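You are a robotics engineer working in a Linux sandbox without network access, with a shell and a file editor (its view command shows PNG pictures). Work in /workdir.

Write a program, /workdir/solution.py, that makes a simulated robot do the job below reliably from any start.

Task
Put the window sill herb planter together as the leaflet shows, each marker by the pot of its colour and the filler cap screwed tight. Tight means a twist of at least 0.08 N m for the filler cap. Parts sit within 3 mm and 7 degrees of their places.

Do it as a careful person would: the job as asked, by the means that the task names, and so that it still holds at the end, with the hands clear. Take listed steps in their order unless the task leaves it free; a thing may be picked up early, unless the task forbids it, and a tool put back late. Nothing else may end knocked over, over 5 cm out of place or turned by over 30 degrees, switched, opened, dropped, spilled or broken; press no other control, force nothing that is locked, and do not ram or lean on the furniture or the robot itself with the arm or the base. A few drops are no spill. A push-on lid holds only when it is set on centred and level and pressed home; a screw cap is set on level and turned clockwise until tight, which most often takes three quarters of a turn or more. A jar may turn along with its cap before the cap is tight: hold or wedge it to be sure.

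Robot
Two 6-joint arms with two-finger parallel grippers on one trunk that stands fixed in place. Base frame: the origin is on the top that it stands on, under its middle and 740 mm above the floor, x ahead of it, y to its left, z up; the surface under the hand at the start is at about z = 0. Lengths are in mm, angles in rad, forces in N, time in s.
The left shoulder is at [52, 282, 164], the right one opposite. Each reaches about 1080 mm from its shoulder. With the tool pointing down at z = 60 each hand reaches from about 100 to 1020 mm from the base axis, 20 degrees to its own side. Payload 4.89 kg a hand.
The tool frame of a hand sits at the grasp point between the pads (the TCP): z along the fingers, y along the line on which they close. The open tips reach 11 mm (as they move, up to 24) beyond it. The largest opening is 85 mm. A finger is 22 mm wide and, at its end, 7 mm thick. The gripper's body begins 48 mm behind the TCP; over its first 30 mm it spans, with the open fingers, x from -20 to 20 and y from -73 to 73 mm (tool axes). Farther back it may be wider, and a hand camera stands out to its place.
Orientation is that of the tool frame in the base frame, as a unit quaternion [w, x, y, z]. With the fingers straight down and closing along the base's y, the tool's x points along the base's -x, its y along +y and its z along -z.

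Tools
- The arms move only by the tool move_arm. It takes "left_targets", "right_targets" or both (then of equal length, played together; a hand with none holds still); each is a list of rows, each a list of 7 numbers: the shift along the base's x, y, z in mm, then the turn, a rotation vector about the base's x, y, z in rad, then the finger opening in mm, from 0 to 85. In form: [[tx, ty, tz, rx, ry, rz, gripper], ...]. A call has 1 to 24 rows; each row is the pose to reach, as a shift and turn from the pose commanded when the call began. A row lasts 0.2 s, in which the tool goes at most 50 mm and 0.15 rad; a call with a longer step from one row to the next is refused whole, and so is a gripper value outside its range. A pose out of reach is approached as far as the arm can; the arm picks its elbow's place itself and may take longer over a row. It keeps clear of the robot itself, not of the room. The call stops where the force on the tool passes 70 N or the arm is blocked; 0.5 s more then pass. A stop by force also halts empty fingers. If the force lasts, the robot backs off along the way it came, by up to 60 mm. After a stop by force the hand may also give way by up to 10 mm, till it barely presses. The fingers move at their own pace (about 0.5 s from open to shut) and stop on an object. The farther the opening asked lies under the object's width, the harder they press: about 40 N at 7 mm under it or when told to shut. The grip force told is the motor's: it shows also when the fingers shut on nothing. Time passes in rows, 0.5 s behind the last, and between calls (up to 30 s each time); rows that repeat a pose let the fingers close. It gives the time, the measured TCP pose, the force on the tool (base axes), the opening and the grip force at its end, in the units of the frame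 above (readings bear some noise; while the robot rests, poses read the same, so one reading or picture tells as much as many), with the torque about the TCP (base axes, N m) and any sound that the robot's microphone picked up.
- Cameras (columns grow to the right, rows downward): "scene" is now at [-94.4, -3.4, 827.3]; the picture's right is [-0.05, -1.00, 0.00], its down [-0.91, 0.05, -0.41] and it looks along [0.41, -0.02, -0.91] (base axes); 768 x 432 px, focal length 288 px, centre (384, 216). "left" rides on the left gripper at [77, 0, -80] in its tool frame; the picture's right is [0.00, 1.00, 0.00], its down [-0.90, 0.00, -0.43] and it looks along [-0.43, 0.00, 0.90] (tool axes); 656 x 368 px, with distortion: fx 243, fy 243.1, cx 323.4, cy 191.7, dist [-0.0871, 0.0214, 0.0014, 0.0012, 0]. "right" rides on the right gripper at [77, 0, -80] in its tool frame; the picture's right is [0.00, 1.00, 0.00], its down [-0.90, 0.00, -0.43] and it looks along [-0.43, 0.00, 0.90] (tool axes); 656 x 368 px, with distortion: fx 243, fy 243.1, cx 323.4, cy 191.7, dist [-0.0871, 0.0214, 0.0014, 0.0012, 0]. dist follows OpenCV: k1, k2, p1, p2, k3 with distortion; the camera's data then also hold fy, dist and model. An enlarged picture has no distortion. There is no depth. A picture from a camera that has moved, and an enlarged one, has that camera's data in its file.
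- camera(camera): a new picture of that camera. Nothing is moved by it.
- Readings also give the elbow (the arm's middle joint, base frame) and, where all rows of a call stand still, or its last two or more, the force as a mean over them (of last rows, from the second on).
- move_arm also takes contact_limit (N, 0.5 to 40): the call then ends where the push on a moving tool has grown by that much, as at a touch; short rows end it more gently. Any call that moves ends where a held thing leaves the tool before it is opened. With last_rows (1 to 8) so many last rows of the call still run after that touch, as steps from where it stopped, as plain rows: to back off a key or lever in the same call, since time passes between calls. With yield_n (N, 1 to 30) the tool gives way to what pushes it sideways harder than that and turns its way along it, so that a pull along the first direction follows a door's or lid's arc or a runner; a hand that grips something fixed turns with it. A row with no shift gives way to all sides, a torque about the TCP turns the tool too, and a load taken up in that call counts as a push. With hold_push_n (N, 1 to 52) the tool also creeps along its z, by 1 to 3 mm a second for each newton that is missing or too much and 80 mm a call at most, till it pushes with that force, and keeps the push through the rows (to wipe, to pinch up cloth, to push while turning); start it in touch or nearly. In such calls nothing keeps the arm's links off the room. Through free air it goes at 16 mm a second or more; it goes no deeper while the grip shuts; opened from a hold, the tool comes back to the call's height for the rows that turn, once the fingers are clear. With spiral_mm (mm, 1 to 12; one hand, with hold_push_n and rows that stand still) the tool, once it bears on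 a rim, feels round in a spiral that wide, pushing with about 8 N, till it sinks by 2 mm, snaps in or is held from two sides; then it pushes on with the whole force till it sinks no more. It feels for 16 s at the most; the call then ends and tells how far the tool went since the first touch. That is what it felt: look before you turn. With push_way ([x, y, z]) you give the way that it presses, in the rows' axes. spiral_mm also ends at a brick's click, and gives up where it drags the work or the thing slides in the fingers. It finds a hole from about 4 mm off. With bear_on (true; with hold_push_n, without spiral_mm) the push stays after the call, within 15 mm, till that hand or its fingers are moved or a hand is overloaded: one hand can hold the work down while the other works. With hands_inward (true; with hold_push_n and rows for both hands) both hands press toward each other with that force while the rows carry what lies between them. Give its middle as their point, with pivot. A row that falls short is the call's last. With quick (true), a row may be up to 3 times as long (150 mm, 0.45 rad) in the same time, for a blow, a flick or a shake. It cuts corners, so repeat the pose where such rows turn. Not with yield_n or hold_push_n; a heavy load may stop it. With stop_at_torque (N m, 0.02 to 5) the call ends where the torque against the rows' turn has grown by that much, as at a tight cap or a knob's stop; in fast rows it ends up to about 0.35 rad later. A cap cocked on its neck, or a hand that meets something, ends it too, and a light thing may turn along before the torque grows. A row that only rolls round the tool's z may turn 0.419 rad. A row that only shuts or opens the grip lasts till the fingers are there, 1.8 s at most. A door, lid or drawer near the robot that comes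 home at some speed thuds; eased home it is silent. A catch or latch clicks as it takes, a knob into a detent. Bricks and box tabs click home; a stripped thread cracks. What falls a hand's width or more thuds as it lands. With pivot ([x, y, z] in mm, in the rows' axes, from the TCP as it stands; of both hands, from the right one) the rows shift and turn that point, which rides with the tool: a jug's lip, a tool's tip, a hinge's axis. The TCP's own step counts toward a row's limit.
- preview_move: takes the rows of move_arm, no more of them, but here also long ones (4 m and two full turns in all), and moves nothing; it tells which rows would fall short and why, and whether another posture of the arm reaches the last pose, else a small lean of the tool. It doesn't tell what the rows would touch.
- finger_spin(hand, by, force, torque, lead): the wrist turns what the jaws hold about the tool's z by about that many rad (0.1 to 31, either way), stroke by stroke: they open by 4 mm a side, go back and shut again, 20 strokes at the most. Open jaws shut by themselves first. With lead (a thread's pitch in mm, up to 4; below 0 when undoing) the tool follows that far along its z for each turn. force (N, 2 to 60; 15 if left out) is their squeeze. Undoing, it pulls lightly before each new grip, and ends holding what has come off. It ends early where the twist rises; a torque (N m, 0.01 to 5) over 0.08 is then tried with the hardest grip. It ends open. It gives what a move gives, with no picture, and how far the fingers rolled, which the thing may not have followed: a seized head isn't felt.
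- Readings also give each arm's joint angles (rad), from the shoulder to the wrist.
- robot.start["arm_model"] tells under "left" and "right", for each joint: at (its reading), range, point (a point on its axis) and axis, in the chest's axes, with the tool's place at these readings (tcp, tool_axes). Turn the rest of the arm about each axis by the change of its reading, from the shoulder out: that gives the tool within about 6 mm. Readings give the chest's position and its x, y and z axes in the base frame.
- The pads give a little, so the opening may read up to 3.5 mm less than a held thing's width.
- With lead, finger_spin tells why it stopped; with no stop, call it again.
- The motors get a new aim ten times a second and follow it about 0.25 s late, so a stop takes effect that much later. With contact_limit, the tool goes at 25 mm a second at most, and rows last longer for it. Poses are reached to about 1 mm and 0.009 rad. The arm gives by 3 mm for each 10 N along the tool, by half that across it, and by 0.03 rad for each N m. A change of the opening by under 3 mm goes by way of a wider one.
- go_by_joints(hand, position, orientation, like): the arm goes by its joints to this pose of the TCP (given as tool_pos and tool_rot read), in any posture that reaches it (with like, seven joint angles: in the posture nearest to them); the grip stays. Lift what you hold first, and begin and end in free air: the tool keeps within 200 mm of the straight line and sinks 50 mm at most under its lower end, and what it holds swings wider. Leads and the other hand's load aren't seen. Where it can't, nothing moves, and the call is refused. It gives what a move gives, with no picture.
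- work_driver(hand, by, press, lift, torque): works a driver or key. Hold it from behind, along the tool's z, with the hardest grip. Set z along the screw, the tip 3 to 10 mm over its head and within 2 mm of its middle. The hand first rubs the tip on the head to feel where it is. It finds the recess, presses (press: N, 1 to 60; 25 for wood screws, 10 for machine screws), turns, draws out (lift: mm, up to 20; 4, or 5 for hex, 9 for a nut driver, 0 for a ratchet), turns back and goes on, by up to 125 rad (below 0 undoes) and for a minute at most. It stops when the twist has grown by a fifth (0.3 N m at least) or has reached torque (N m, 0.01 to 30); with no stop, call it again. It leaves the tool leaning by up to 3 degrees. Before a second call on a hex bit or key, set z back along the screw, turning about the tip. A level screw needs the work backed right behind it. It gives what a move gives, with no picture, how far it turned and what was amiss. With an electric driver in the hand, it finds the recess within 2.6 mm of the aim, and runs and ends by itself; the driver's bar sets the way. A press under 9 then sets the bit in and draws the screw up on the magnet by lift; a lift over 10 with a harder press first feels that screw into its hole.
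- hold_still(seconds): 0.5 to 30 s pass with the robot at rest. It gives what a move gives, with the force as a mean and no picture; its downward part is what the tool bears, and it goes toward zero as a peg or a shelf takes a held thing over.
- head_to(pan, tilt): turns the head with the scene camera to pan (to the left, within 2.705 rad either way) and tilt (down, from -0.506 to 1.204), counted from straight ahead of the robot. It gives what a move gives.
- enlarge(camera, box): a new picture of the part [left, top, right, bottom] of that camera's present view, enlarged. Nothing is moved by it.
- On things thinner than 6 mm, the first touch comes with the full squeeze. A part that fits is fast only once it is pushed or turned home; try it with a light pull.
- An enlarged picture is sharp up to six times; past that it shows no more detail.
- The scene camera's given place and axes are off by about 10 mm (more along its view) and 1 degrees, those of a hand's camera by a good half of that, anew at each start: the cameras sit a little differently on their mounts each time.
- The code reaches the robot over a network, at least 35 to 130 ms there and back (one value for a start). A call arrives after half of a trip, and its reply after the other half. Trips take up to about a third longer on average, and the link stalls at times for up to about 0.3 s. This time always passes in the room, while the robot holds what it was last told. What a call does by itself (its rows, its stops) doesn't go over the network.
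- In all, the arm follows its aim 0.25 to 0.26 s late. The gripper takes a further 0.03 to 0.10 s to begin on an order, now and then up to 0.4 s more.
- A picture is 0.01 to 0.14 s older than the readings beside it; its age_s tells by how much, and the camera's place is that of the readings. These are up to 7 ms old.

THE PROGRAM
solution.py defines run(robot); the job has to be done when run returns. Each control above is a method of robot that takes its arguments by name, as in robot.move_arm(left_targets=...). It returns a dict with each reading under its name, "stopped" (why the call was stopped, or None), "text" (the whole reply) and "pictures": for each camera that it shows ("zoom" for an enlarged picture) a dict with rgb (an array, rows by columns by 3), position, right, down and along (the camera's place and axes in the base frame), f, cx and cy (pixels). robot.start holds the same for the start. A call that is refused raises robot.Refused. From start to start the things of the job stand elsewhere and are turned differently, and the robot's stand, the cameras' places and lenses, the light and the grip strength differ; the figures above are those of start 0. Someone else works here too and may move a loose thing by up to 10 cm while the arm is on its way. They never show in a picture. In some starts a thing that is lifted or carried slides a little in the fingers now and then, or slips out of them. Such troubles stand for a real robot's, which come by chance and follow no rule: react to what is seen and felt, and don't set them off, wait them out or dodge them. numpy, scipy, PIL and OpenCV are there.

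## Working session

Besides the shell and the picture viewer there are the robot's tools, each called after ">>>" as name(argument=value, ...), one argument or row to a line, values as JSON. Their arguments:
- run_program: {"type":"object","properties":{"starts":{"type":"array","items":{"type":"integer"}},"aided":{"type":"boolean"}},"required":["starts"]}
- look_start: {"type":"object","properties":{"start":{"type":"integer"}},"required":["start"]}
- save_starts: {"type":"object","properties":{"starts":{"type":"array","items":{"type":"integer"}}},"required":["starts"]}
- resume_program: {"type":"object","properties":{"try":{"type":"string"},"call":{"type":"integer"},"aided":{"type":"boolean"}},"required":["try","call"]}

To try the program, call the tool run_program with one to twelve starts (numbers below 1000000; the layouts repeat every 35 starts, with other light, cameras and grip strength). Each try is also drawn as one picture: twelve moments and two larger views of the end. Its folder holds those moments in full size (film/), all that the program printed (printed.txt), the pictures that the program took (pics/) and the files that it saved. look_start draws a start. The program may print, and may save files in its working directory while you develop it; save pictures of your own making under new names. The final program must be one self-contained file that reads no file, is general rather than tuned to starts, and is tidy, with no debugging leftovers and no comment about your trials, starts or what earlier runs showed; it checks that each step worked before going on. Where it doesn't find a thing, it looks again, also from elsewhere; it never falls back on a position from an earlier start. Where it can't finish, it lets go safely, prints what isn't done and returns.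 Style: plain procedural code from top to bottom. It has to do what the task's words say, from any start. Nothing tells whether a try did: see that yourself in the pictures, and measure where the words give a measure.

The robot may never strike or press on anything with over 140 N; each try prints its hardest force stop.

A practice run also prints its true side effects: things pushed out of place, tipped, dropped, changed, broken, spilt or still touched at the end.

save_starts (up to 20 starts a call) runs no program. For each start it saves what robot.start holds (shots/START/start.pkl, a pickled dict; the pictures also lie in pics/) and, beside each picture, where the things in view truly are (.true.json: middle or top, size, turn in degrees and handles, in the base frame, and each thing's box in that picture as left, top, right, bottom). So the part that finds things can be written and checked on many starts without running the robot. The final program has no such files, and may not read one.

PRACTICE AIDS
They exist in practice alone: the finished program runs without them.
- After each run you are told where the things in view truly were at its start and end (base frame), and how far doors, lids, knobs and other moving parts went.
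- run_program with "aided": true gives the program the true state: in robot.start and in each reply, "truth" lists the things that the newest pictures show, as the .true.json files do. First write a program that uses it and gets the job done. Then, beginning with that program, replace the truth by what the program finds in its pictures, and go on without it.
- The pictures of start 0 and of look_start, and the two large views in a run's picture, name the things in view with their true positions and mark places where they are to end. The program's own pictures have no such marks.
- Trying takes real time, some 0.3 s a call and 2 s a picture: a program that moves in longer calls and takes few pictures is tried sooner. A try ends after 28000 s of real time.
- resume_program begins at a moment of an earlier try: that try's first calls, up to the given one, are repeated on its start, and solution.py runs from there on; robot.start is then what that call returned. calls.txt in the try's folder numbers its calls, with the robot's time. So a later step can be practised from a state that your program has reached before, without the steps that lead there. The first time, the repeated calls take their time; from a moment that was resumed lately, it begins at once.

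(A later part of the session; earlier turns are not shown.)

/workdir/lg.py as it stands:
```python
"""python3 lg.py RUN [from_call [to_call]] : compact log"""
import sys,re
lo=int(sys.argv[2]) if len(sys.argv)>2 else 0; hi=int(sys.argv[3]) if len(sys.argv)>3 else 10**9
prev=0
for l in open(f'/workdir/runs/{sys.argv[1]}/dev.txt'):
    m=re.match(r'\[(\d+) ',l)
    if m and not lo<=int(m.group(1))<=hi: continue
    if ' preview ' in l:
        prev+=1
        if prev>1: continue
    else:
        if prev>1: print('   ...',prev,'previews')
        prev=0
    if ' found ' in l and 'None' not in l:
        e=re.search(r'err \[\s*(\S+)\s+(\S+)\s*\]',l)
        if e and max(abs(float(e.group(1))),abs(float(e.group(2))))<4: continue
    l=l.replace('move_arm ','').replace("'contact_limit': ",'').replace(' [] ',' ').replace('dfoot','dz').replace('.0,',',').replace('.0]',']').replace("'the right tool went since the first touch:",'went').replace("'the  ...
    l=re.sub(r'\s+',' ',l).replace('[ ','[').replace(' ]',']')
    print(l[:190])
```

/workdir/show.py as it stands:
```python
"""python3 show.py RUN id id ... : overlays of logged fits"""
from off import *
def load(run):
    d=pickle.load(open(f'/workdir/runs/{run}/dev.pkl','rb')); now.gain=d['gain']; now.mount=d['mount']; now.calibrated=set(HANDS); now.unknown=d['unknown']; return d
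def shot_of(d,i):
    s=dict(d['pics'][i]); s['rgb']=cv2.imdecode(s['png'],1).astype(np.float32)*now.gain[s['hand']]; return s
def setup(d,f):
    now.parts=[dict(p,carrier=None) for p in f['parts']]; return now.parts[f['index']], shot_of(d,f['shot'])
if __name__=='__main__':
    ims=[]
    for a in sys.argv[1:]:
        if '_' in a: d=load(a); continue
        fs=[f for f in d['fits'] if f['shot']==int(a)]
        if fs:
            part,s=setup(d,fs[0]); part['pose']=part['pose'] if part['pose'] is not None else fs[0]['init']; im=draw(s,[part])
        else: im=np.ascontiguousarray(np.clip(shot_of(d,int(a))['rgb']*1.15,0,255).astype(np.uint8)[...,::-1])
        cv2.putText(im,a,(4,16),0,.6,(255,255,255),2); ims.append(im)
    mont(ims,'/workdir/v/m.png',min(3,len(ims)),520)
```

>>> run_program(
  starts=[41,42,43,44,45,46,47,48,49,50,51,53],
  aided=true,
)

```text
start 41: the program ran to its end; ended at 556 s after 461 calls; force stops 0; side effects: none; picture: runs/024_start41/film.png
truly, at the start (base frame, mm): planter trough middle [404.0, 47.0, 33.0], turned -91.0 degrees; planter lid middle [191.0, 104.0, 13.0], turned -86.0 degrees; wick cup middle [516.0, 444.0, 30.0], turned -71.0 degrees; basil pot middle [378.0, 468.0, 51.0], turned 168.0 degrees; basil marker middle [390.0, -275.0, 30.0], turned -114.0 degrees; wick cup middle [66.0, 214.0, 30.0], turned 63.0 degrees; sage pot middle [519.0, 303.0, 51.0], turned 69.0 degrees; sage marker middle [367.0, -325.0, 30.0], turned -114.0 degrees; wick cup middle [289.0, 421.0, 30.0], turned 168.0 degrees; chives pot middle [375.0, 356.0, 54.0], turned -86.0 degrees; chives marker middle [413.0, -225.0, 30.0], turned -114.0 degrees; gauge tube middle [459.0, -268.0, 49.0], turned -114.0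 degrees; float stick middle [430.0, -331.0, 56.0], turned -114.0 degrees; filler cap middle [161.0, -201.0, 8.0], turned 175.0 degrees; leaflet middle [626.0, 25.0, 133.0], turned -91.0 degrees; door panel middle [296.0, 547.0, 74.0], turned -90.0 degrees
truly, at the end (base frame, mm): planter trough middle [398.0, 53.0, 33.0], turned -93.0 degrees; planter lid middle [397.0, 53.0, 72.0], turned -93.0 degrees; wick cup middle [405.0, 7.0, 57.0], turned -121.0 degrees; basil pot middle [412.0, 157.0, 87.0], turned 144.0 degrees; basil marker middle [368.0, 160.0, 74.0], turned -93.0 degrees; wick cup middle [412.0, 158.0, 57.0], turned -166.0 degrees; sage pot middle [408.0, 82.0, 87.0], turned 8.0 degrees; sage marker middle [365.0, 84.0, 74.0], turned -92.0 degrees; wick cup middle [408.0, 82.0, 57.0], turned -119.0 degrees; chives pot middle [405.0, 7.0, 90.0], turned -153.0 degrees; chives marker middle [361.0, 9.0, 74.0], turned -92.0 degrees; gauge tube middle [417.0, -61.0, 60.0], turned -139.0 degrees; float stick middle [416.0, -61.0, 72.0], turned -116.0 degrees; filler cap middle [374.0, -59.0, 80.0], turned 109.0 degrees; door panel middle [296.0, 547.0, 74.0], turned -90.0 degrees; name plate middle [221.0, 547.0, 33.0], turned -90.0 degrees
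The planter is put together.

start 42: the program ran to its end; ended at 545 s after 479 calls; force stops 0; side effects: none; picture: runs/024_start42/film.png
truly, at the start (base frame, mm): planter trough middle [392.0, 67.0, 33.0], turned -95.0 degrees; planter lid middle [233.0, 11.0, 13.0], turned 94.0 degrees; wick cup middle [210.0, 236.0, 30.0], turned 117.0 degrees; basil pot middle [324.0, 435.0, 51.0], turned 51.0 degrees; basil marker middle [389.0, -244.0, 30.0], turned -93.0 degrees; sage pot middle [382.0, 354.0, 51.0], turned 93.0 degrees; sage marker middle [387.0, -299.0, 30.0], turned -93.0 degrees; wick cup middle [460.0, 423.0, 30.0], turned -114.0 degrees; chives pot middle [594.0, 322.0, 54.0], turned 95.0 degrees; chives marker middle [392.0, -189.0, 30.0], turned -93.0 degrees; gauge tube middle [451.0, -212.0, 49.0], turned -93.0 degrees; float stick middle [448.0, -282.0, 56.0], turned -93.0 degrees; filler cap middle [257.0, -204.0, 8.0], turned -103.0 degrees; leaflet middle [615.0, 46.0, 133.0], turned -87.0 degrees; parts holder middle [419.0, -246.0, 14.0], turned -93.0 degrees; leaflet middle [505.0, 822.0, 133.0], turned -90.0 degrees
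truly, at the end (base frame, mm): planter trough middle [392.0, 65.0, 33.0], turned -94.0 degrees; planter lid middle [392.0, 64.0, 72.0], turned -94.0 degrees; wick cup middle [405.0, 94.0, 57.0], turned -4.0 degrees; basil pot middle [412.0, 170.0, 87.0], turned 16.0 degrees; basil marker middle [367.0, 172.0, 74.0], turned -94.0 degrees; wick cup middle [411.0, 170.0, 57.0], turned -69.0 degrees; sage pot middle [405.0, 94.0, 87.0], turned 28.0 degrees; sage marker middle [361.0, 97.0, 74.0], turned -95.0 degrees; wick cup middle [399.0, 18.0, 57.0], turned -166.0 degrees; chives pot middle [399.0, 18.0, 90.0], turned 29.0 degrees; chives marker middle [355.0, 21.0, 74.0], turned -94.0 degrees; gauge tube middle [410.0, -50.0, 60.0], turned -140.0 degrees; float stick middle [410.0, -50.0, 72.0], turned -102.0 degrees; filler cap middle [366.0, -47.0, 80.0], turned -122.0 degrees; door panel middle [296.0, 597.0, 74.0], turned -90.0 degrees; name plate middle [221.0, 597.0, 33.0], turned -90.0 degrees
The planter is put together.

start 43: the program ran to its end; ended at 544 s after 488 calls; force stops 0; side effects: none; picture: runs/024_start43/film.png
truly, at the start (base frame, mm): planter trough middle [388.0, -13.0, 33.0], turned -89.0 degrees; planter lid middle [200.0, -118.0, 13.0], turned -66.0 degrees; wick cup middle [193.0, 151.0, 30.0], turned -95.0 degrees; basil pot middle [385.0, 412.0, 51.0], turned -129.0 degrees; basil marker middle [390.0, -334.0, 30.0], turned -96.0 degrees; wick cup middle [277.0, 158.0, 30.0], turned -8.0 degrees; sage pot middle [357.0, 188.0, 51.0], turned 9.0 degrees; sage marker middle [384.0, -389.0, 30.0], turned -96.0 degrees; chives pot middle [474.0, 293.0, 54.0], turned 48.0 degrees; chives marker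 middle [396.0, -279.0, 30.0], turned -96.0 degrees; gauge tube middle [454.0, -306.0, 49.0], turned -96.0 degrees; float stick middle [446.0, -375.0, 56.0], turned -96.0 degrees; filler cap middle [283.0, -315.0, 8.0], turned -28.0 degrees; leaflet middle [594.0, 2.0, 133.0], turned -95.0 degrees; door panel middle [296.0, 497.0, 74.0], turned -90.0 degrees; leaflet middle [505.0, 722.0, 133.0], turned -90.0 degrees
truly, at the end (base frame, mm): planter trough middle [389.0, -13.0, 33.0], turned -89.0 degrees; planter lid middle [389.0, -14.0, 72.0], turned -89.0 degrees; wick cup middle [398.0, 16.0, 57.0], turned -105.0 degrees; basil pot middle [398.0, 92.0, 87.0], turned -157.0 degrees; basil marker middle [353.0, 92.0, 74.0], turned -89.0 degrees; wick cup middle [398.0, 92.0, 57.0], turned -29.0 degrees; sage pot middle [397.0, 17.0, 87.0], turned 14.0 degrees; sage marker middle [354.0, 15.0, 74.0], turned -89.0 degrees; wick cup middle [400.0, -60.0, 57.0], turned 158.0 degrees; chives pot middle [399.0, -60.0, 90.0], turned 6.0 degrees; chives marker middle [355.0, -60.0, 74.0], turned -89.0 degrees; gauge tube middle [417.0, -126.0, 60.0], turned -127.0 degrees; float stick middle [417.0, -127.0, 72.0], turned -87.0 degrees; filler cap middle [372.0, -127.0, 80.0], turned -9.0 degrees; door panel middle [296.0, 497.0, 74.0], turned -90.0 degrees; name plate middle [221.0, 497.0, 33.0], turned -90.0 degrees
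cup: the left hand was stopped: stopped in row 11 (left hand): the arm was blocked (arm near the robot's body); the commanded pose is now the measured one
cup: the left hand fell short of its way
The planter is put together.

start 44: the program ran to its end; ended at 527 s after 453 calls; force stops 0; side effects: none; picture: runs/024_start44/film.png
truly, at the start (base frame, mm): planter trough middle [386.0, -23.0, 33.0], turned -91.0 degrees; planter lid middle [219.0, -101.0, 13.0], turned -88.0 degrees; wick cup middle [431.0, 372.0, 30.0], turned -105.0 degrees; basil pot middle [395.0, 289.0, 51.0], turned 77.0 degrees; basil marker middle [421.0, -344.0, 30.0], turned -74.0 degrees; wick cup middle [149.0, 138.0, 30.0], turned 57.0 degrees; sage pot middle [324.0, 179.0, 51.0], turned -174.0 degrees; sage marker middle [436.0, -397.0, 30.0], turned -74.0 degrees; wick cup middle [155.0, 249.0, 30.0], turned -151.0 degrees; chives pot middle [322.0, 318.0, 54.0], turned 72.0 degrees; chives marker middle [406.0, -291.0, 30.0], turned -74.0 degrees; gauge tube middle [469.0, -294.0, 49.0], turned -74.0 degrees; float stick middle [488.0, -362.0, 56.0], turned -74.0 degrees; filler cap middle [311.0, -244.0, 8.0], turned 145.0 degrees; leaflet middle [585.0, 41.0, 133.0], turned -86.0 degrees; parts holder middle [450.0, -336.0, 14.0], turned -74.0 degrees
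truly, at the end (base frame, mm): planter trough middle [385.0, -22.0, 33.0], turned -91.0 degrees; planter lid middle [386.0, -21.0, 72.0], turned -91.0 degrees; wick cup middle [396.0, 8.0, 57.0], turned 140.0 degrees; basil pot middle [398.0, 85.0, 87.0], turned 55.0 degrees; basil marker middle [354.0, 85.0, 74.0], turned -91.0 degrees; wick cup middle [395.0, -67.0, 57.0], turned 71.0 degrees; sage pot middle [396.0, 8.0, 87.0], turned 167.0 degrees; sage marker middle [352.0, 9.0, 74.0], turned -91.0 degrees; wick cup middle [398.0, 85.0, 57.0], turned 43.0 degrees; chives pot middle [394.0, -66.0, 90.0], turned 16.0 degrees; chives marker middle [351.0, -67.0, 74.0], turned -92.0 degrees; gauge tube middle [410.0, -134.0, 60.0], turned -49.0 degrees; float stick middle [409.0, -134.0, 72.0], turned -69.0 degrees; filler cap middle [366.0, -134.0, 80.0], turned 124.0 degrees; door panel middle [296.0, 497.0, 74.0], turned -90.0 degrees; name plate middle [221.0, 497.0, 33.0], turned -90.0 degrees
The planter is put together.

start 45: the program ran to its end; ended at 573 s after 515 calls; force stops 0; side effects: none; picture: runs/024_start45/film.png
truly, at the start (base frame, mm): planter trough middle [385.0, -34.0, 33.0], turned 93.0 degrees; planter lid middle [224.0, -69.0, 13.0], turned 94.0 degrees; wick cup middle [488.0, 235.0, 30.0], turned 172.0 degrees; basil pot middle [577.0, 285.0, 51.0], turned 19.0 degrees; basil marker middle [394.0, -320.0, 30.0], turned -79.0 degrees; wick cup middle [336.0, 349.0, 30.0], turned 52.0 degrees; sage pot middle [259.0, 194.0, 51.0], turned 101.0 degrees; sage marker middle [404.0, -374.0, 30.0], turned -79.0 degrees; wick cup middle [92.0, 207.0, 30.0], turned 62.0 degrees; chives pot middle [355.0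, 186.0, 54.0], turned 18.0 degrees; chives marker middle [383.0, -266.0, 30.0], turned -79.0 degrees; gauge tube middle [446.0, -274.0, 49.0], turned -79.0 degrees; float stick middle [459.0, -343.0, 56.0], turned -79.0 degrees; filler cap middle [236.0, -323.0, 8.0], turned -115.0 degrees; leaflet middle [622.0, -32.0, 133.0], turned -92.0 degrees; parts holder middle [423.0, -314.0, 14.0], turned -79.0 degrees
truly, at the end (base frame, mm): planter trough middle [386.0, -36.0, 33.0], turned 93.0 degrees; planter lid middle [386.0, -35.0, 72.0], turned -87.0 degrees; wick cup middle [394.0, -5.0, 57.0], turned 138.0 degrees; basil pot middle [391.0, 71.0, 87.0], turned -8.0 degrees; basil marker middle [346.0, 69.0, 74.0], turned -87.0 degrees; wick cup middle [398.0, -80.0, 57.0], turned 19.0 degrees; sage pot middle [394.0, -4.0, 87.0], turned 81.0 degrees; sage marker middle [350.0, -7.0, 74.0], turned -87.0 degrees; wick cup middle [390.0, 70.0, 57.0], turned 174.0 degrees; chives pot middle [398.0, -79.0, 90.0], turned -1.0 degrees; chives marker middle [354.0, -82.0, 74.0], turned -87.0 degrees; gauge tube middle [417.0, -146.0, 60.0], turned -62.0 degrees; float stick middle [416.0, -146.0, 72.0], turned -73.0 degrees; filler cap middle [373.0, -149.0, 80.0], turned 94.0 degrees; door panel middle [296.0, 497.0, 74.0], turned -90.0 degrees; panel holder middle [261.0, 497.0, 14.0], turned -90.0 degrees
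cap: the cap did not come tight
The planter is put together.

start 46: the program ran to its end; ended at 581 s after 489 calls; force stops 0; side effects: none; picture: runs/024_start46/film.png
truly, at the start (base frame, mm): planter trough middle [386.0, -66.0, 33.0], turned -98.0 degrees; planter lid middle [217.0, 27.0, 13.0], turned 97.0 degrees; wick cup middle [457.0, 165.0, 30.0], turned -132.0 degrees; basil pot middle [494.0, 261.0, 51.0], turned -10.0 degrees; basil marker middle [358.0, -353.0, 30.0], turned -81.0 degrees; wick cup middle [492.0, 347.0, 30.0], turned 5.0 degrees; sage pot middle [339.0, 151.0, 51.0], turned 68.0 degrees; sage marker middle [367.0, -407.0, 30.0], turned -81.0 degrees; wick cup middle [153.0, 239.0, 30.0], turned -175.0 degrees; chives pot middle [302.0, 266.0, 54.0], turned -17.0 degrees; chives marker middle [349.0, -298.0, 30.0], turned -81.0 degrees; gauge tube middle [412.0, -309.0, 49.0], turned -81.0 degrees; float stick middle [423.0, -378.0, 56.0], turned -81.0 degrees; filler cap middle [175.0, -303.0, 8.0], turned 15.0 degrees; leaflet middle [615.0, -41.0, 133.0], turned -91.0 degrees; door panel middle [296.0, 447.0, 74.0], turned -90.0 degrees
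truly, at the end (base frame, mm): planter trough middle [387.0, -65.0, 33.0], turned -98.0 degrees; planter lid middle [386.0, -64.0, 72.0], turned -98.0 degrees; wick cup middle [389.0, -112.0, 57.0], turned -152.0 degrees; basil pot middle [412.0, 39.0, 87.0], turned -15.0 degrees; basil marker middle [368.0, 45.0, 74.0], turned -98.0 degrees; wick cup middle [400.0, -37.0, 57.0], turned -99.0 degrees; sage pot middle [400.0, -37.0, 87.0], turned 48.0 degrees; sage marker middle [357.0, -30.0, 74.0], turned -98.0 degrees; wick cup middle [412.0, 40.0, 57.0], turned -60.0 degrees; chives pot middle [389.0, -112.0, 90.0], turned -65.0 degrees; chives marker middle [345.0, -105.0, 74.0], turned -98.0 degrees; gauge tube middle [395.0, -179.0, 60.0], turned -65.0 degrees; float stick middle [395.0, -179.0, 72.0], turned -81.0 degrees; filler cap middle [352.0, -174.0, 80.0], turned -34.0 degrees; door panel middle [296.0, 447.0, 74.0], turned -90.0 degrees; panel holder middle [261.0, 447.0, 14.0], turned -90.0 degrees
cup: the cup is no longer where it was seen
The planter is put together.

start 47: the program ran to its end; ended at 558 s after 489 calls; force stops 0; side effects: none; picture: runs/024_start47/film.png
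truly, at the start (base frame, mm): planter trough middle [384.0, 15.0, 33.0], turned -88.0 degrees; planter lid middle [197.0, -2.0, 13.0], turned 115.0 degrees; basil pot middle [372.0, 385.0, 51.0], turned -34.0 degrees; basil marker middle [423.0, -288.0, 30.0], turned -84.0 degrees; wick cup middle [476.0, 461.0, 30.0], turned -116.0 degrees; sage pot middle [336.0, 256.0, 51.0], turned -147.0 degrees; sage marker middle [429.0, -343.0, 30.0], turned -84.0 degrees; wick cup middle [283.0, 411.0, 30.0], turned 148.0 degrees; chives pot middle [417.0, 258.0, 54.0], turned 48.0 degrees; chives marker middle [418.0, -233.0, 30.0], turned -84.0 degrees; gauge tube middle [480.0, -247.0, 49.0], turned -84.0 degrees; float stick middle [487.0, -317.0, 56.0], turned -84.0 degrees; filler cap middle [347.0, -217.0, 8.0], turned 30.0 degrees; leaflet middle [625.0, 81.0, 133.0], turned -88.0 degrees; parts holder middle [453.0, -285.0, 14.0], turned -84.0 degrees; door panel middle [296.0, 547.0, 74.0], turned -90.0 degrees
truly, at the end (base frame, mm): planter trough middle [385.0, 13.0, 33.0], turned -88.0 degrees; planter lid middle [385.0, 13.0, 72.0], turned -88.0 degrees; wick cup middle [391.0, 120.0, 57.0], turned -79.0 degrees; basil pot middle [391.0, 120.0, 87.0], turned -53.0 degrees; basil marker middle [347.0, 117.0, 74.0], turned -88.0 degrees; wick cup middle [396.0, -33.0, 57.0], turned -163.0 degrees; sage pot middle [393.0, 43.0, 87.0], turned 171.0 degrees; sage marker middle [350.0, 42.0, 74.0], turned -88.0 degrees; wick cup middle [394.0, 44.0, 57.0], turned -118.0 degrees; chives pot middle [397.0, -33.0, 90.0], turned 14.0 degrees; chives marker middle [352.0, -34.0, 74.0], turned -88.0 degrees; gauge tube middle [414.0, -99.0, 60.0], turned -51.0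 degrees; float stick middle [413.0, -98.0, 72.0], turned -80.0 degrees; filler cap middle [371.0, -101.0, 80.0], turned 16.0 degrees; door panel middle [296.0, 547.0, 74.0], turned -90.0 degrees; name plate middle [221.0, 547.0, 33.0], turned -90.0 degrees
The planter is put together.

start 48: the program ran to its end; ended at 523 s after 450 calls; force stops 0; side effects: none; picture: runs/024_start48/film.png
truly, at the start (base frame, mm): planter trough middle [328.0, 1.0, 33.0], turned -89.0 degrees; planter lid middle [181.0, 20.0, 13.0], turned 87.0 degrees; wick cup middle [260.0, 221.0, 30.0], turned -177.0 degrees; basil pot middle [356.0, 351.0, 51.0], turned -145.0 degrees; basil marker middle [368.0, -268.0, 30.0], turned -119.0 degrees; wick cup middle [552.0, 362.0, 30.0], turned -166.0 degrees; sage pot middle [391.0, 227.0, 51.0], turned 113.0 degrees; sage marker middle [341.0, -317.0, 30.0], turned -119.0 degrees; wick cup middle [272.0, 373.0, 30.0], turned 87.0 degrees; chives pot middle [553.0, 280.0, 54.0], turned -26.0 degrees; chives marker middle [394.0, -220.0, 30.0], turned -119.0 degrees; gauge tube middle [437.0, -266.0, 49.0], turned -119.0 degrees; float stick middle [404.0, -328.0, 56.0], turned -119.0 degrees; filler cap middle [259.0, -279.0, 8.0], turned 50.0 degrees; leaflet middle [610.0, -24.0, 133.0], turned -87.0 degrees; parts holder middle [394.0, -283.0, 14.0], turned -119.0 degrees
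truly, at the end (base frame, mm): planter trough middle [328.0, 1.0, 33.0], turned -89.0 degrees; planter lid middle [329.0, 2.0, 72.0], turned -89.0 degrees; wick cup middle [338.0, 33.0, 57.0], turned 152.0 degrees; basil pot middle [337.0, 108.0, 87.0], turned -161.0 degrees; basil marker middle [292.0, 107.0, 74.0], turned -88.0 degrees; wick cup middle [340.0, -43.0, 57.0], turned -111.0 degrees; sage pot middle [338.0, 32.0, 87.0], turned 82.0 degrees; sage marker middle [294.0, 31.0, 74.0], turned -89.0 degrees; wick cup middle [336.0, 108.0, 57.0], turned -170.0 degrees; chives pot middle [340.0, -43.0, 90.0], turned -83.0 degrees; chives marker middle [296.0, -45.0, 74.0], turned -89.0 degrees; gauge tube middle [357.0, -111.0, 60.0], turned -125.0 degrees; float stick middle [356.0, -111.0, 72.0], turned -118.0 degrees; filler cap middle [313.0, -112.0, 80.0], turned 50.0 degrees; door panel middle [296.0, 497.0, 74.0], turned -90.0 degrees; panel holder middle [261.0, 497.0, 14.0], turned -90.0 degrees
The planter is put together.

start 49: the program ran to its end; ended at 530 s after 462 calls; force stops 0; side effects: none; picture: runs/024_start49/film.png
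truly, at the start (base frame, mm): planter trough middle [437.0, -39.0, 33.0], turned -96.0 degrees; planter lid middle [260.0, 1.0, 13.0], turned 90.0 degrees; wick cup middle [142.0, 203.0, 30.0], turned -17.0 degrees; basil pot middle [524.0, 350.0, 51.0], turned 70.0 degrees; basil marker middle [300.0, -340.0, 30.0], turned -97.0 degrees; wick cup middle [375.0, 236.0, 30.0], turned 8.0 degrees; sage pot middle [472.0, 247.0, 51.0], turned -60.0 degrees; sage marker middle [294.0, -394.0, 30.0], turned -97.0 degrees; wick cup middle [224.0, 315.0, 30.0], turned -94.0 degrees; chives pot middle [431.0, 343.0, 54.0], turned -167.0 degrees; chives marker middle [306.0, -285.0, 30.0], turned -97.0 degrees; gauge tube middle [364.0, -312.0, 49.0], turned -97.0 degrees; float stick middle [356.0, -381.0, 56.0], turned -97.0 degrees; filler cap middle [194.0, -200.0, 8.0], turned -121.0 degrees; leaflet middle [631.0, -24.0, 133.0], turned -90.0 degrees
truly, at the end (base frame, mm): planter trough middle [437.0, -39.0, 33.0], turned -96.0 degrees; planter lid middle [436.0, -39.0, 72.0], turned -96.0 degrees; wick cup middle [442.0, -85.0, 57.0], turned -116.0 degrees; basil pot middle [457.0, 66.0, 87.0], turned 28.0 degrees; basil marker middle [413.0, 71.0, 74.0], turned -96.0 degrees; wick cup middle [457.0, 66.0, 57.0], turned -28.0 degrees; sage pot middle [449.0, -9.0, 87.0], turned -106.0 degrees; sage marker middle [405.0, -5.0, 74.0], turned -96.0 degrees; wick cup middle [449.0, -10.0, 57.0], turned 68.0 degrees; chives pot middle [441.0, -84.0, 90.0], turned 140.0 degrees; chives marker middle [398.0, -80.0, 74.0], turned -96.0 degrees; gauge tube middle [450.0, -153.0, 60.0], turned -138.0 degrees; float stick middle [450.0, -152.0, 72.0], turned -81.0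 degrees; filler cap middle [407.0, -149.0, 80.0], turned -148.0 degrees; door panel middle [296.0, 497.0, 74.0], turned -90.0 degrees; name plate middle [221.0, 497.0, 33.0], turned -90.0 degrees
The planter is put together.

start 50: the program ran to its end; ended at 528 s after 457 calls; force stops 0; side effects: none; picture: runs/024_start50/film.png
truly, at the start (base frame, mm): planter trough middle [401.0, -26.0, 33.0], turned -78.0 degrees; planter lid middle [222.0, -37.0, 13.0], turned 80.0 degrees; wick cup middle [222.0, 238.0, 30.0], turned 172.0 degrees; basil pot middle [448.0, 436.0, 51.0], turned 34.0 degrees; basil marker middle [353.0, -301.0, 30.0], turned -116.0 degrees; sage pot middle [330.0, 210.0, 51.0], turned -46.0 degrees; sage marker middle [329.0, -350.0, 30.0], turned -116.0 degrees; wick cup middle [444.0, 282.0, 30.0], turned -100.0 degrees; chives pot middle [528.0, 242.0, 54.0], turned 157.0 degrees; chives marker middle [377.0, -251.0, 30.0], turned -116.0 degrees; gauge tube middle [422.0, -296.0, 49.0], turned -116.0 degrees; float stick middle [391.0, -359.0, 56.0], turned -116.0 degrees; parts holder middle [380.0, -314.0, 14.0], turned -116.0 degrees; leaflet middle [616.0, -35.0, 133.0], turned -91.0 degrees; leaflet middle [505.0, 722.0, 133.0], turned -90.0 degrees
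truly, at the end (base frame, mm): planter trough middle [402.0, -26.0, 33.0], turned -78.0 degrees; planter lid middle [401.0, -26.0, 72.0], turned -78.0 degrees; wick cup middle [405.0, 5.0, 57.0], turned 71.0 degrees; basil pot middle [389.0, 80.0, 87.0], turned -2.0 degrees; basil marker middle [346.0, 71.0, 74.0], turned -78.0 degrees; wick cup middle [389.0, 80.0, 57.0], turned 164.0 degrees; sage pot middle [405.0, 5.0, 87.0], turned -68.0 degrees; sage marker middle [361.0, -3.0, 74.0], turned -78.0 degrees; wick cup middle [420.0, -69.0, 57.0], turned -115.0 degrees; chives pot middle [420.0, -68.0, 90.0], turned 130.0 degrees; chives marker middle [377.0, -78.0, 74.0], turned -78.0 degrees; gauge tube middle [450.0, -131.0, 60.0], turned -127.0 degrees; float stick middle [449.0, -132.0, 72.0], turned -85.0 degrees; filler cap middle [407.0, -140.0, 80.0], turned -81.0 degrees; door panel middle [296.0, 497.0, 74.0], turned -90.0 degrees; name plate middle [221.0, 497.0, 33.0], turned -90.0 degrees
The planter is put together.

start 51: the program ran to its end; ended at 584 s after 506 calls; force stops 0; side effects: none; picture: runs/024_start51/film.png
truly, at the start (base frame, mm): planter trough middle [249.0, -97.0, 33.0], turned 1.0 degrees; planter lid middle [142.0, 198.0, 13.0], turned 101.0 degrees; wick cup middle [530.0, 265.0, 30.0], turned 158.0 degrees; basil pot middle [390.0, 425.0, 51.0], turned 23.0 degrees; basil marker middle [354.0, -283.0, 30.0], turned -80.0 degrees; wick cup middle [370.0, 308.0, 30.0], turned 20.0 degrees; sage pot middle [460.0, 110.0, 51.0], turned -58.0 degrees; sage marker middle [363.0, -337.0, 30.0], turned -80.0 degrees; wick cup middle [333.0, 84.0, 30.0], turned -40.0 degrees; chives pot middle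 [361.0, 184.0, 54.0], turned -47.0 degrees; chives marker middle [345.0, -228.0, 30.0], turned -80.0 degrees; gauge tube middle [407.0, -238.0, 49.0], turned -80.0 degrees; float stick middle [419.0, -307.0, 56.0], turned -80.0 degrees; filler cap middle [228.0, -212.0, 8.0], turned 113.0 degrees; leaflet middle [628.0, -21.0, 133.0], turned -91.0 degrees; parts holder middle [383.0, -278.0, 14.0], turned -80.0 degrees
truly, at the end (base frame, mm): planter trough middle [250.0, -96.0, 33.0], turned 1.0 degrees; planter lid middle [250.0, -96.0, 72.0], turned 1.0 degrees; wick cup middle [143.0, -87.0, 57.0], turned -167.0 degrees; basil pot middle [143.0, -88.0, 87.0], turned 40.0 degrees; basil marker middle [144.0, -131.0, 74.0], turned 1.0 degrees; wick cup middle [296.0, -85.0, 57.0], turned 45.0 degrees; sage pot middle [219.0, -85.0, 87.0], turned -6.0 degrees; sage marker middle [220.0, -130.0, 74.0], turned 1.0 degrees; wick cup middle [219.0, -86.0, 57.0], turned 42.0 degrees; chives pot middle [297.0, -86.0, 90.0], turned 22.0 degrees; chives marker middle [296.0, -129.0, 74.0], turned 1.0 degrees; gauge tube middle [363.0, -68.0, 60.0], turned 27.0 degrees; float stick middle [363.0, -69.0, 72.0], turned -7.0 degrees; filler cap middle [363.0, -112.0, 80.0], turned 100.0 degrees; door panel middle [296.0, 497.0, 74.0], turned -90.0 degrees; panel holder middle [261.0, 497.0, 14.0], turned -90.0 degrees
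The planter is put together.

start 53: the program ran to its end; ended at 538 s after 507 calls; force stops 0; side effects: none; picture: runs/024_start53/film.png
truly, at the start (base frame, mm): planter trough middle [386.0, -77.0, 33.0], turned -90.0 degrees; planter lid middle [190.0, -238.0, 13.0], turned -85.0 degrees; wick cup middle [206.0, 223.0, 30.0], turned 104.0 degrees; basil pot middle [335.0, 280.0, 51.0], turned -118.0 degrees; basil marker middle [328.0, -382.0, 30.0], turned -87.0 degrees; wick cup middle [224.0, 111.0, 30.0], turned -4.0 degrees; sage pot middle [465.0, 135.0, 51.0], turned -173.0 degrees; sage marker middle [331.0, -437.0, 30.0], turned -87.0 degrees; wick cup middle [342.0, 136.0, 30.0], turned 81.0 degrees; chives pot middle [424.0, 252.0, 54.0], turned 124.0 degrees; chives marker middle [325.0, -327.0, 30.0], turned -87.0 degrees; gauge tube middle [386.0, -344.0, 49.0], turned -87.0 degrees; float stick middle [390.0, -414.0, 56.0], turned -87.0 degrees; filler cap middle [291.0, -196.0, 8.0], turned 113.0 degrees; leaflet middle [562.0, -129.0, 133.0], turned -92.0 degrees; leaflet middle [505.0, 672.0, 133.0], turned -90.0 degrees
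truly, at the end (base frame, mm): planter trough middle [386.0, -78.0, 33.0], turned -90.0 degrees; planter lid middle [387.0, -78.0, 72.0], turned -90.0 degrees; wick cup middle [397.0, 28.0, 57.0], turned -8.0 degrees; basil pot middle [397.0, 28.0, 87.0], turned -125.0 degrees; basil marker middle [353.0, 28.0, 74.0], turned -90.0 degrees; wick cup middle [396.0, -124.0, 57.0], turned -92.0 degrees; sage pot middle [395.0, -50.0, 87.0], turned 169.0 degrees; sage marker middle [353.0, -49.0, 74.0], turned -90.0 degrees; wick cup middle [396.0, -49.0, 57.0], turned 55.0 degrees; chives pot middle [396.0, -124.0, 90.0], turned 71.0 degrees; chives marker middle [353.0, -125.0, 74.0], turned -90.0 degrees; gauge tube middle [414.0, -191.0, 60.0], turned -59.0 degrees; float stick middle [413.0, -192.0, 72.0], turned -57.0 degrees; filler cap middle [369.0, -191.0, 80.0], turned 115.0 degrees; door panel middle [296.0, 447.0, 74.0], turned -90.0 degrees; panel holder middle [261.0, 447.0, 14.0], turned -90.0 degrees
The planter is put together.
```

```bash
cd /workdir; python3 an.py 024 | cut -c1-180
```

```text
== 024_start41
lid      [49 91s] l {spiral} [407.7 45.3 83.9] w 30.4 [went [-5.5, 7.8, -0.6]'] 
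== 024_start42
lid      [41 81s] hold lid [0.98] w 30.8 moved [0.6 0.1 -5.8] err [0.6 0.3] dz 1.1 dyaw 0.4 tilt 8.3/8 true [233, 12, 37] # 14 
cup      [182 320s] hold cup [0.57, 0.52, 0.35, 0.15, 0.09, 0.86, 0.56, 0.85, 0.57] w 50.2 moved [-1.1 1.6 3.4] err [0.3 0.2] dz 1.0 tilt 1.3/2 true [403, 96, 137] # 48 
cup      [193 333s] look l cup OK [0.91] moved [-0. -0.3 -2.2] err [2.4 -0.6] dz -1.2 tilt 0.2/0 true [403, 95, 57] # 51 
chives m [305 474s] r {spiral} [354.4 21.6 97.9] w 34.0 [went [0, -1.8, 0]'
basil ma [350 529s] hold basil marker [0.96] w 34.0 moved [0.5 0.3 -3.4] err [0.6 -0.1] dz -0.3 dyaw -0.2 tilt 0.7/0 true [366, 174, 120] # 90 
== 024_start43
lid      [15 29s] found lid err [1.5 -7.5] dz -0.0 dyaw -0.4 tilt 0.0/0 true [200, -118, 13] 
tube     [110 225s] hold tube [0.89] w 20.8 moved [-2.1 -0.4 -3.3] err [0.3 1.1] dz 0.3 tilt 1.7/1 true [391, -96, 144] # 30 
cup      [149 276s] SAY cup: the left hand was stopped: stopped in row 11 (left hand): the arm was blocked (arm near the robot's body); the commanded pose is now the measured one 
cup         ... 3 previews
cup      [150 278s] SAY cup: the left hand fell short of its way 
cup         ... 3 previews
basil po [231 381s] hold basil pot [0.84] w 45.5 moved [0.1 0.2 -4.2] err [1. -0.] dz -0.2 tilt 1.1/1 true [396, 91, 169] # 60 
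== 024_start44
lid      [52 87s] r {spiral} [394.8 -29.8 85.3] w 30.4 [went [0, 0, -3.3]'
cup      [207 355s] look l cup OK [0.68] moved [0.1 0.3 -2.6] err [2.4 -0.4] dz -1.8 tilt 0.5/0 true [396, 85, 57] # 57 
sage mar [302 477s] hold sage marker [0.8] w 33.9 moved [2.1 -0.5 -2.9] err [0.9 -0.2] dz -2.4 dyaw -0.1 tilt 3.9/1 true [353, 9, 125] # 84 
sage mar [308 482s] r {spiral} [353.8 8.2 97.3] w 33.9 [went [1, -0.6, -17.7]'
basil ma [331 511s] r {spiral} [354.6 84.8 98.3] w 33.9 [went [1.4, -0.1, 0.1]'
== 024_start45
cap      [68 108s] hold cap [0.82, 0.82] w 30.2 moved [2. -0.2 0.3] err [1.6 0.] dz -4.2 tilt 0.9/1 true [377, -146, 129] # 20 
cap      [81 120s] look r cap OK [0.52] moved [-0.3 2.3 1.6] err [0.2 -1.2] dz 9.4 tilt 0.4/27 true [373, -144, 87] # 23 
cap      [102 166s] look r cap OK [0.99] moved [0.1 -1.6 5.6] err [1.5 0.3] dz -0.5 tilt 0.3/0 true [373, -150, 86] # 27 
cap      [105 168s] look r cap OK [0.99] moved [0.1 -0.1 5.6] err [1.5 0.8] dz -0.5 tilt 0.5/0 true [373, -150, 86] # 29 
cap      [108 171s] look r cap OK [1] moved [-0.2 -0.4 5.7] err [1.1 -0.3] dz -0.4 tilt 0.2/0 true [373, -150, 86] # 31 
cap      [108 171s] SAY cap: the cap did not come tight 
basil ma [381 560s] r {spiral} [347.2 69.3 97.4] w 34.1 [went [-0.4, -0.4, -16.9]'
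== 024_start46
lid      [15 29s] found lid err [2.5 -4.7] dz -0.0 dyaw 0.2 tilt 0.0/0 true [217, 27, 13] 
cup      [190 335s] look l cup FAIL [0.07] moved [0.1 0.2 0.] err [-17.3 -56.7] dz -0.0 tilt 0.0/0 true [171, 296, 30] # 53 
cup      [190 335s] SAY cup: the cup is no longer where it was seen 
sage pot [264 452s] hold sage pot [0.84] w 44.8 moved [-0.7 1.1 -12.2] err [1. -0.2] dz 0.3 tilt 1.5/1 true [400, -37, 158] # 74 
== 024_start47
lid      [15 28s] found lid err [-5.8 -3.5] dz -0.0 dyaw -0.3 tilt 0.0/0 true [197, -2, 13] 
lid      [29 53s] found holder err [-0.3 -4.1] dz -0.0 dyaw -0.3 tilt 0.0/0 true [453, -285, 14] 
cap      [74 123s] r {spiral} [366.8 -97.9 105.] w 31.6 [went [-1.3, 0, -5.7]'
tube     [121 243s] r {spiral} [414.3 -99.2 99.] w 21.0 [went [3.1, -3.4, 0]'
cup         ... 3 previews
sage mar [336 515s] r {spiral} [350.7 42.4 98.1] w 33.7 [went [-0.2, -1, -17.3]'
== 024_start48
lid      [15 28s] found lid err [-7.1 -1.3] dz -0.0 dyaw -0.4 tilt 0.0/0 true [181, 20, 13] 
== 024_start49
lid      [15 28s] found lid err [-4.7 -2.4] dz -0.0 dyaw 0.8 tilt 0.0/0 true [260, 1, 13] 
cap      [68 111s] r {spiral} [406.5 -149.2 105.5] w 30.3 [went [0.6, -0.5, -5.5]'
basil ma [340 517s] r {spiral} [412.5 70.9 97.] w 34.2 [went [-0.1, -0.7, -16.9]'
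== 024_start50
lid      [15 29s] found lid err [3.8 18.] dz -0.0 dyaw 0.1 tilt 0.0/0 true [222, -37, 13] 
cup         ... 18 previews
== 024_start51
lid      [15 28s] found lid err [8.6 -2.5] dz -0.0 dyaw 0.1 tilt 0.0/0 true [142, 198, 13] 
lid         ... 27 previews
lid      [55 109s] l {spiral} [256.6 -91.8 87.6] w 31.6 [went [0.4, 2.1, -5.9]'
tube     [128 269s] r {spiral} [362.6 -68.4 99.5] w 20.8 [went [0.5, 0.5, -47.9]'
sage mar [329 541s] r {spiral} [220.4 -130.2 99.] w 34.2 [went [0, -2.2, -16.9]'
== 024_start53
lid         ... 33 previews
```

```bash
cd /workdir && python3 lg.py 023_start3 58 100; python3 show.py 023_start3 19 20 21 22 23 25
```

```text
[58 109s] look r cap OK [0.95] moved [0.4 0.5 0.] err [0. 0.8] dz -0.0 tilt 0.0/0 true [135, -151, 8] # 18 
[61 110s] look r cap OK [0.96] moved [-0. 0.1 0.] err [0. 1.] dz -0.0 tilt 0.0/0 true [135, -151, 8] # 19 
[63 111s] r {5} [135.4 -150. 28.6] w 48.3 F [0.2, 0.4, -0.8] 
[66 117s] gripped 30.2 42.1 
[68 119s] hold cap [0.9, 0.94] w 30.2 moved [2.3 0.6 0.7] err [3.2 1.1] dz -3.9 tilt 2.3/0 true [369, -77, 126] # 20 
[69 119s] look r lid OK [0.88] moved [0.9 1.5 -0.] err [0.7 1.] dz -0.0 dyaw -0.1 tilt 0.0/0 true [391, 34, 72] # 21 
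[69 119s] goal [367.9 -78.2 103.6] yaw -1 
[72 121s] r {4} [369.2 -78.2 114.9] w 30.2 F [0.3, -0.6, -0.7] 
[76 125s] r {4} [368.4 -78.2 106.4] w 30.2 F [-1, -0.4, 0.8] TOUCH 
[77 126s] r {7} [368.4 -78.7 106.4] w 30.2 F [-0.3, 0.2, 1.4] TOUCH 
[81 132s] look r lid OK [0.91] moved [-0.1 -0. 0.] err [0.6 0.9] dz -0.0 dyaw -0.1 tilt 0.0/0 true [391, 34, 72] # 22 
[82 132s] look r cap OK [0.68] moved [-0. -0.3 -8.4] err [6.4 1.] dz 0.5 tilt 0.3/32 true [365, -79, 87] # 23 
[82 132s] SCREW 
[85 138s] look l lid OK [0.84] moved [-0.7 -1.2 0.] err [-0.2 -0.3] dz -0.0 dyaw -0.1 tilt 0.0/0 true [391, 34, 72] # 24 
[89 140s] l {3} [372. 169.9 95.9] w 0.3 F [-0.6, 0.1, 0.8] TOUCH 
[90 142s] l {'hold_push_n': 12, 'bear_on': True} [372.1 169.8 95.8] w 0.3 F [-3, 1.6, 12.2] 
[92 146s] look r lid OK [0.91] moved [0.9 1. -0.] err [0.8 0.7] dz -0.0 dyaw -0.1 tilt 0.0/0 true [391, 34, 71] # 25 
[95 148s] r {5} [371.2 -78.4 106.2] w 46.6 F [0.1, 0.1, -0.6] 
[97 150s] finger_spin r {'hand': 'right', 'by': 9, 'force': 20, 'torque': 0.15, 'lead': 3} [371.2 -78.7 102.] w 45.8 F [-0.8, 0.4, -0.7] ['fingers rolled: 9.006', 'strokes: 5'] 
[98 189s] finger_spin r {'hand': 'right', 'by': 9, 'force': 20, 'torque': 0.15, 'lead': 3} [371. -78.7 99.8] w 47.1 F [0, 1.1, 0.1] ['fingers rolled: 5.847', 'strokes: 5', 'stopped: the twis
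```

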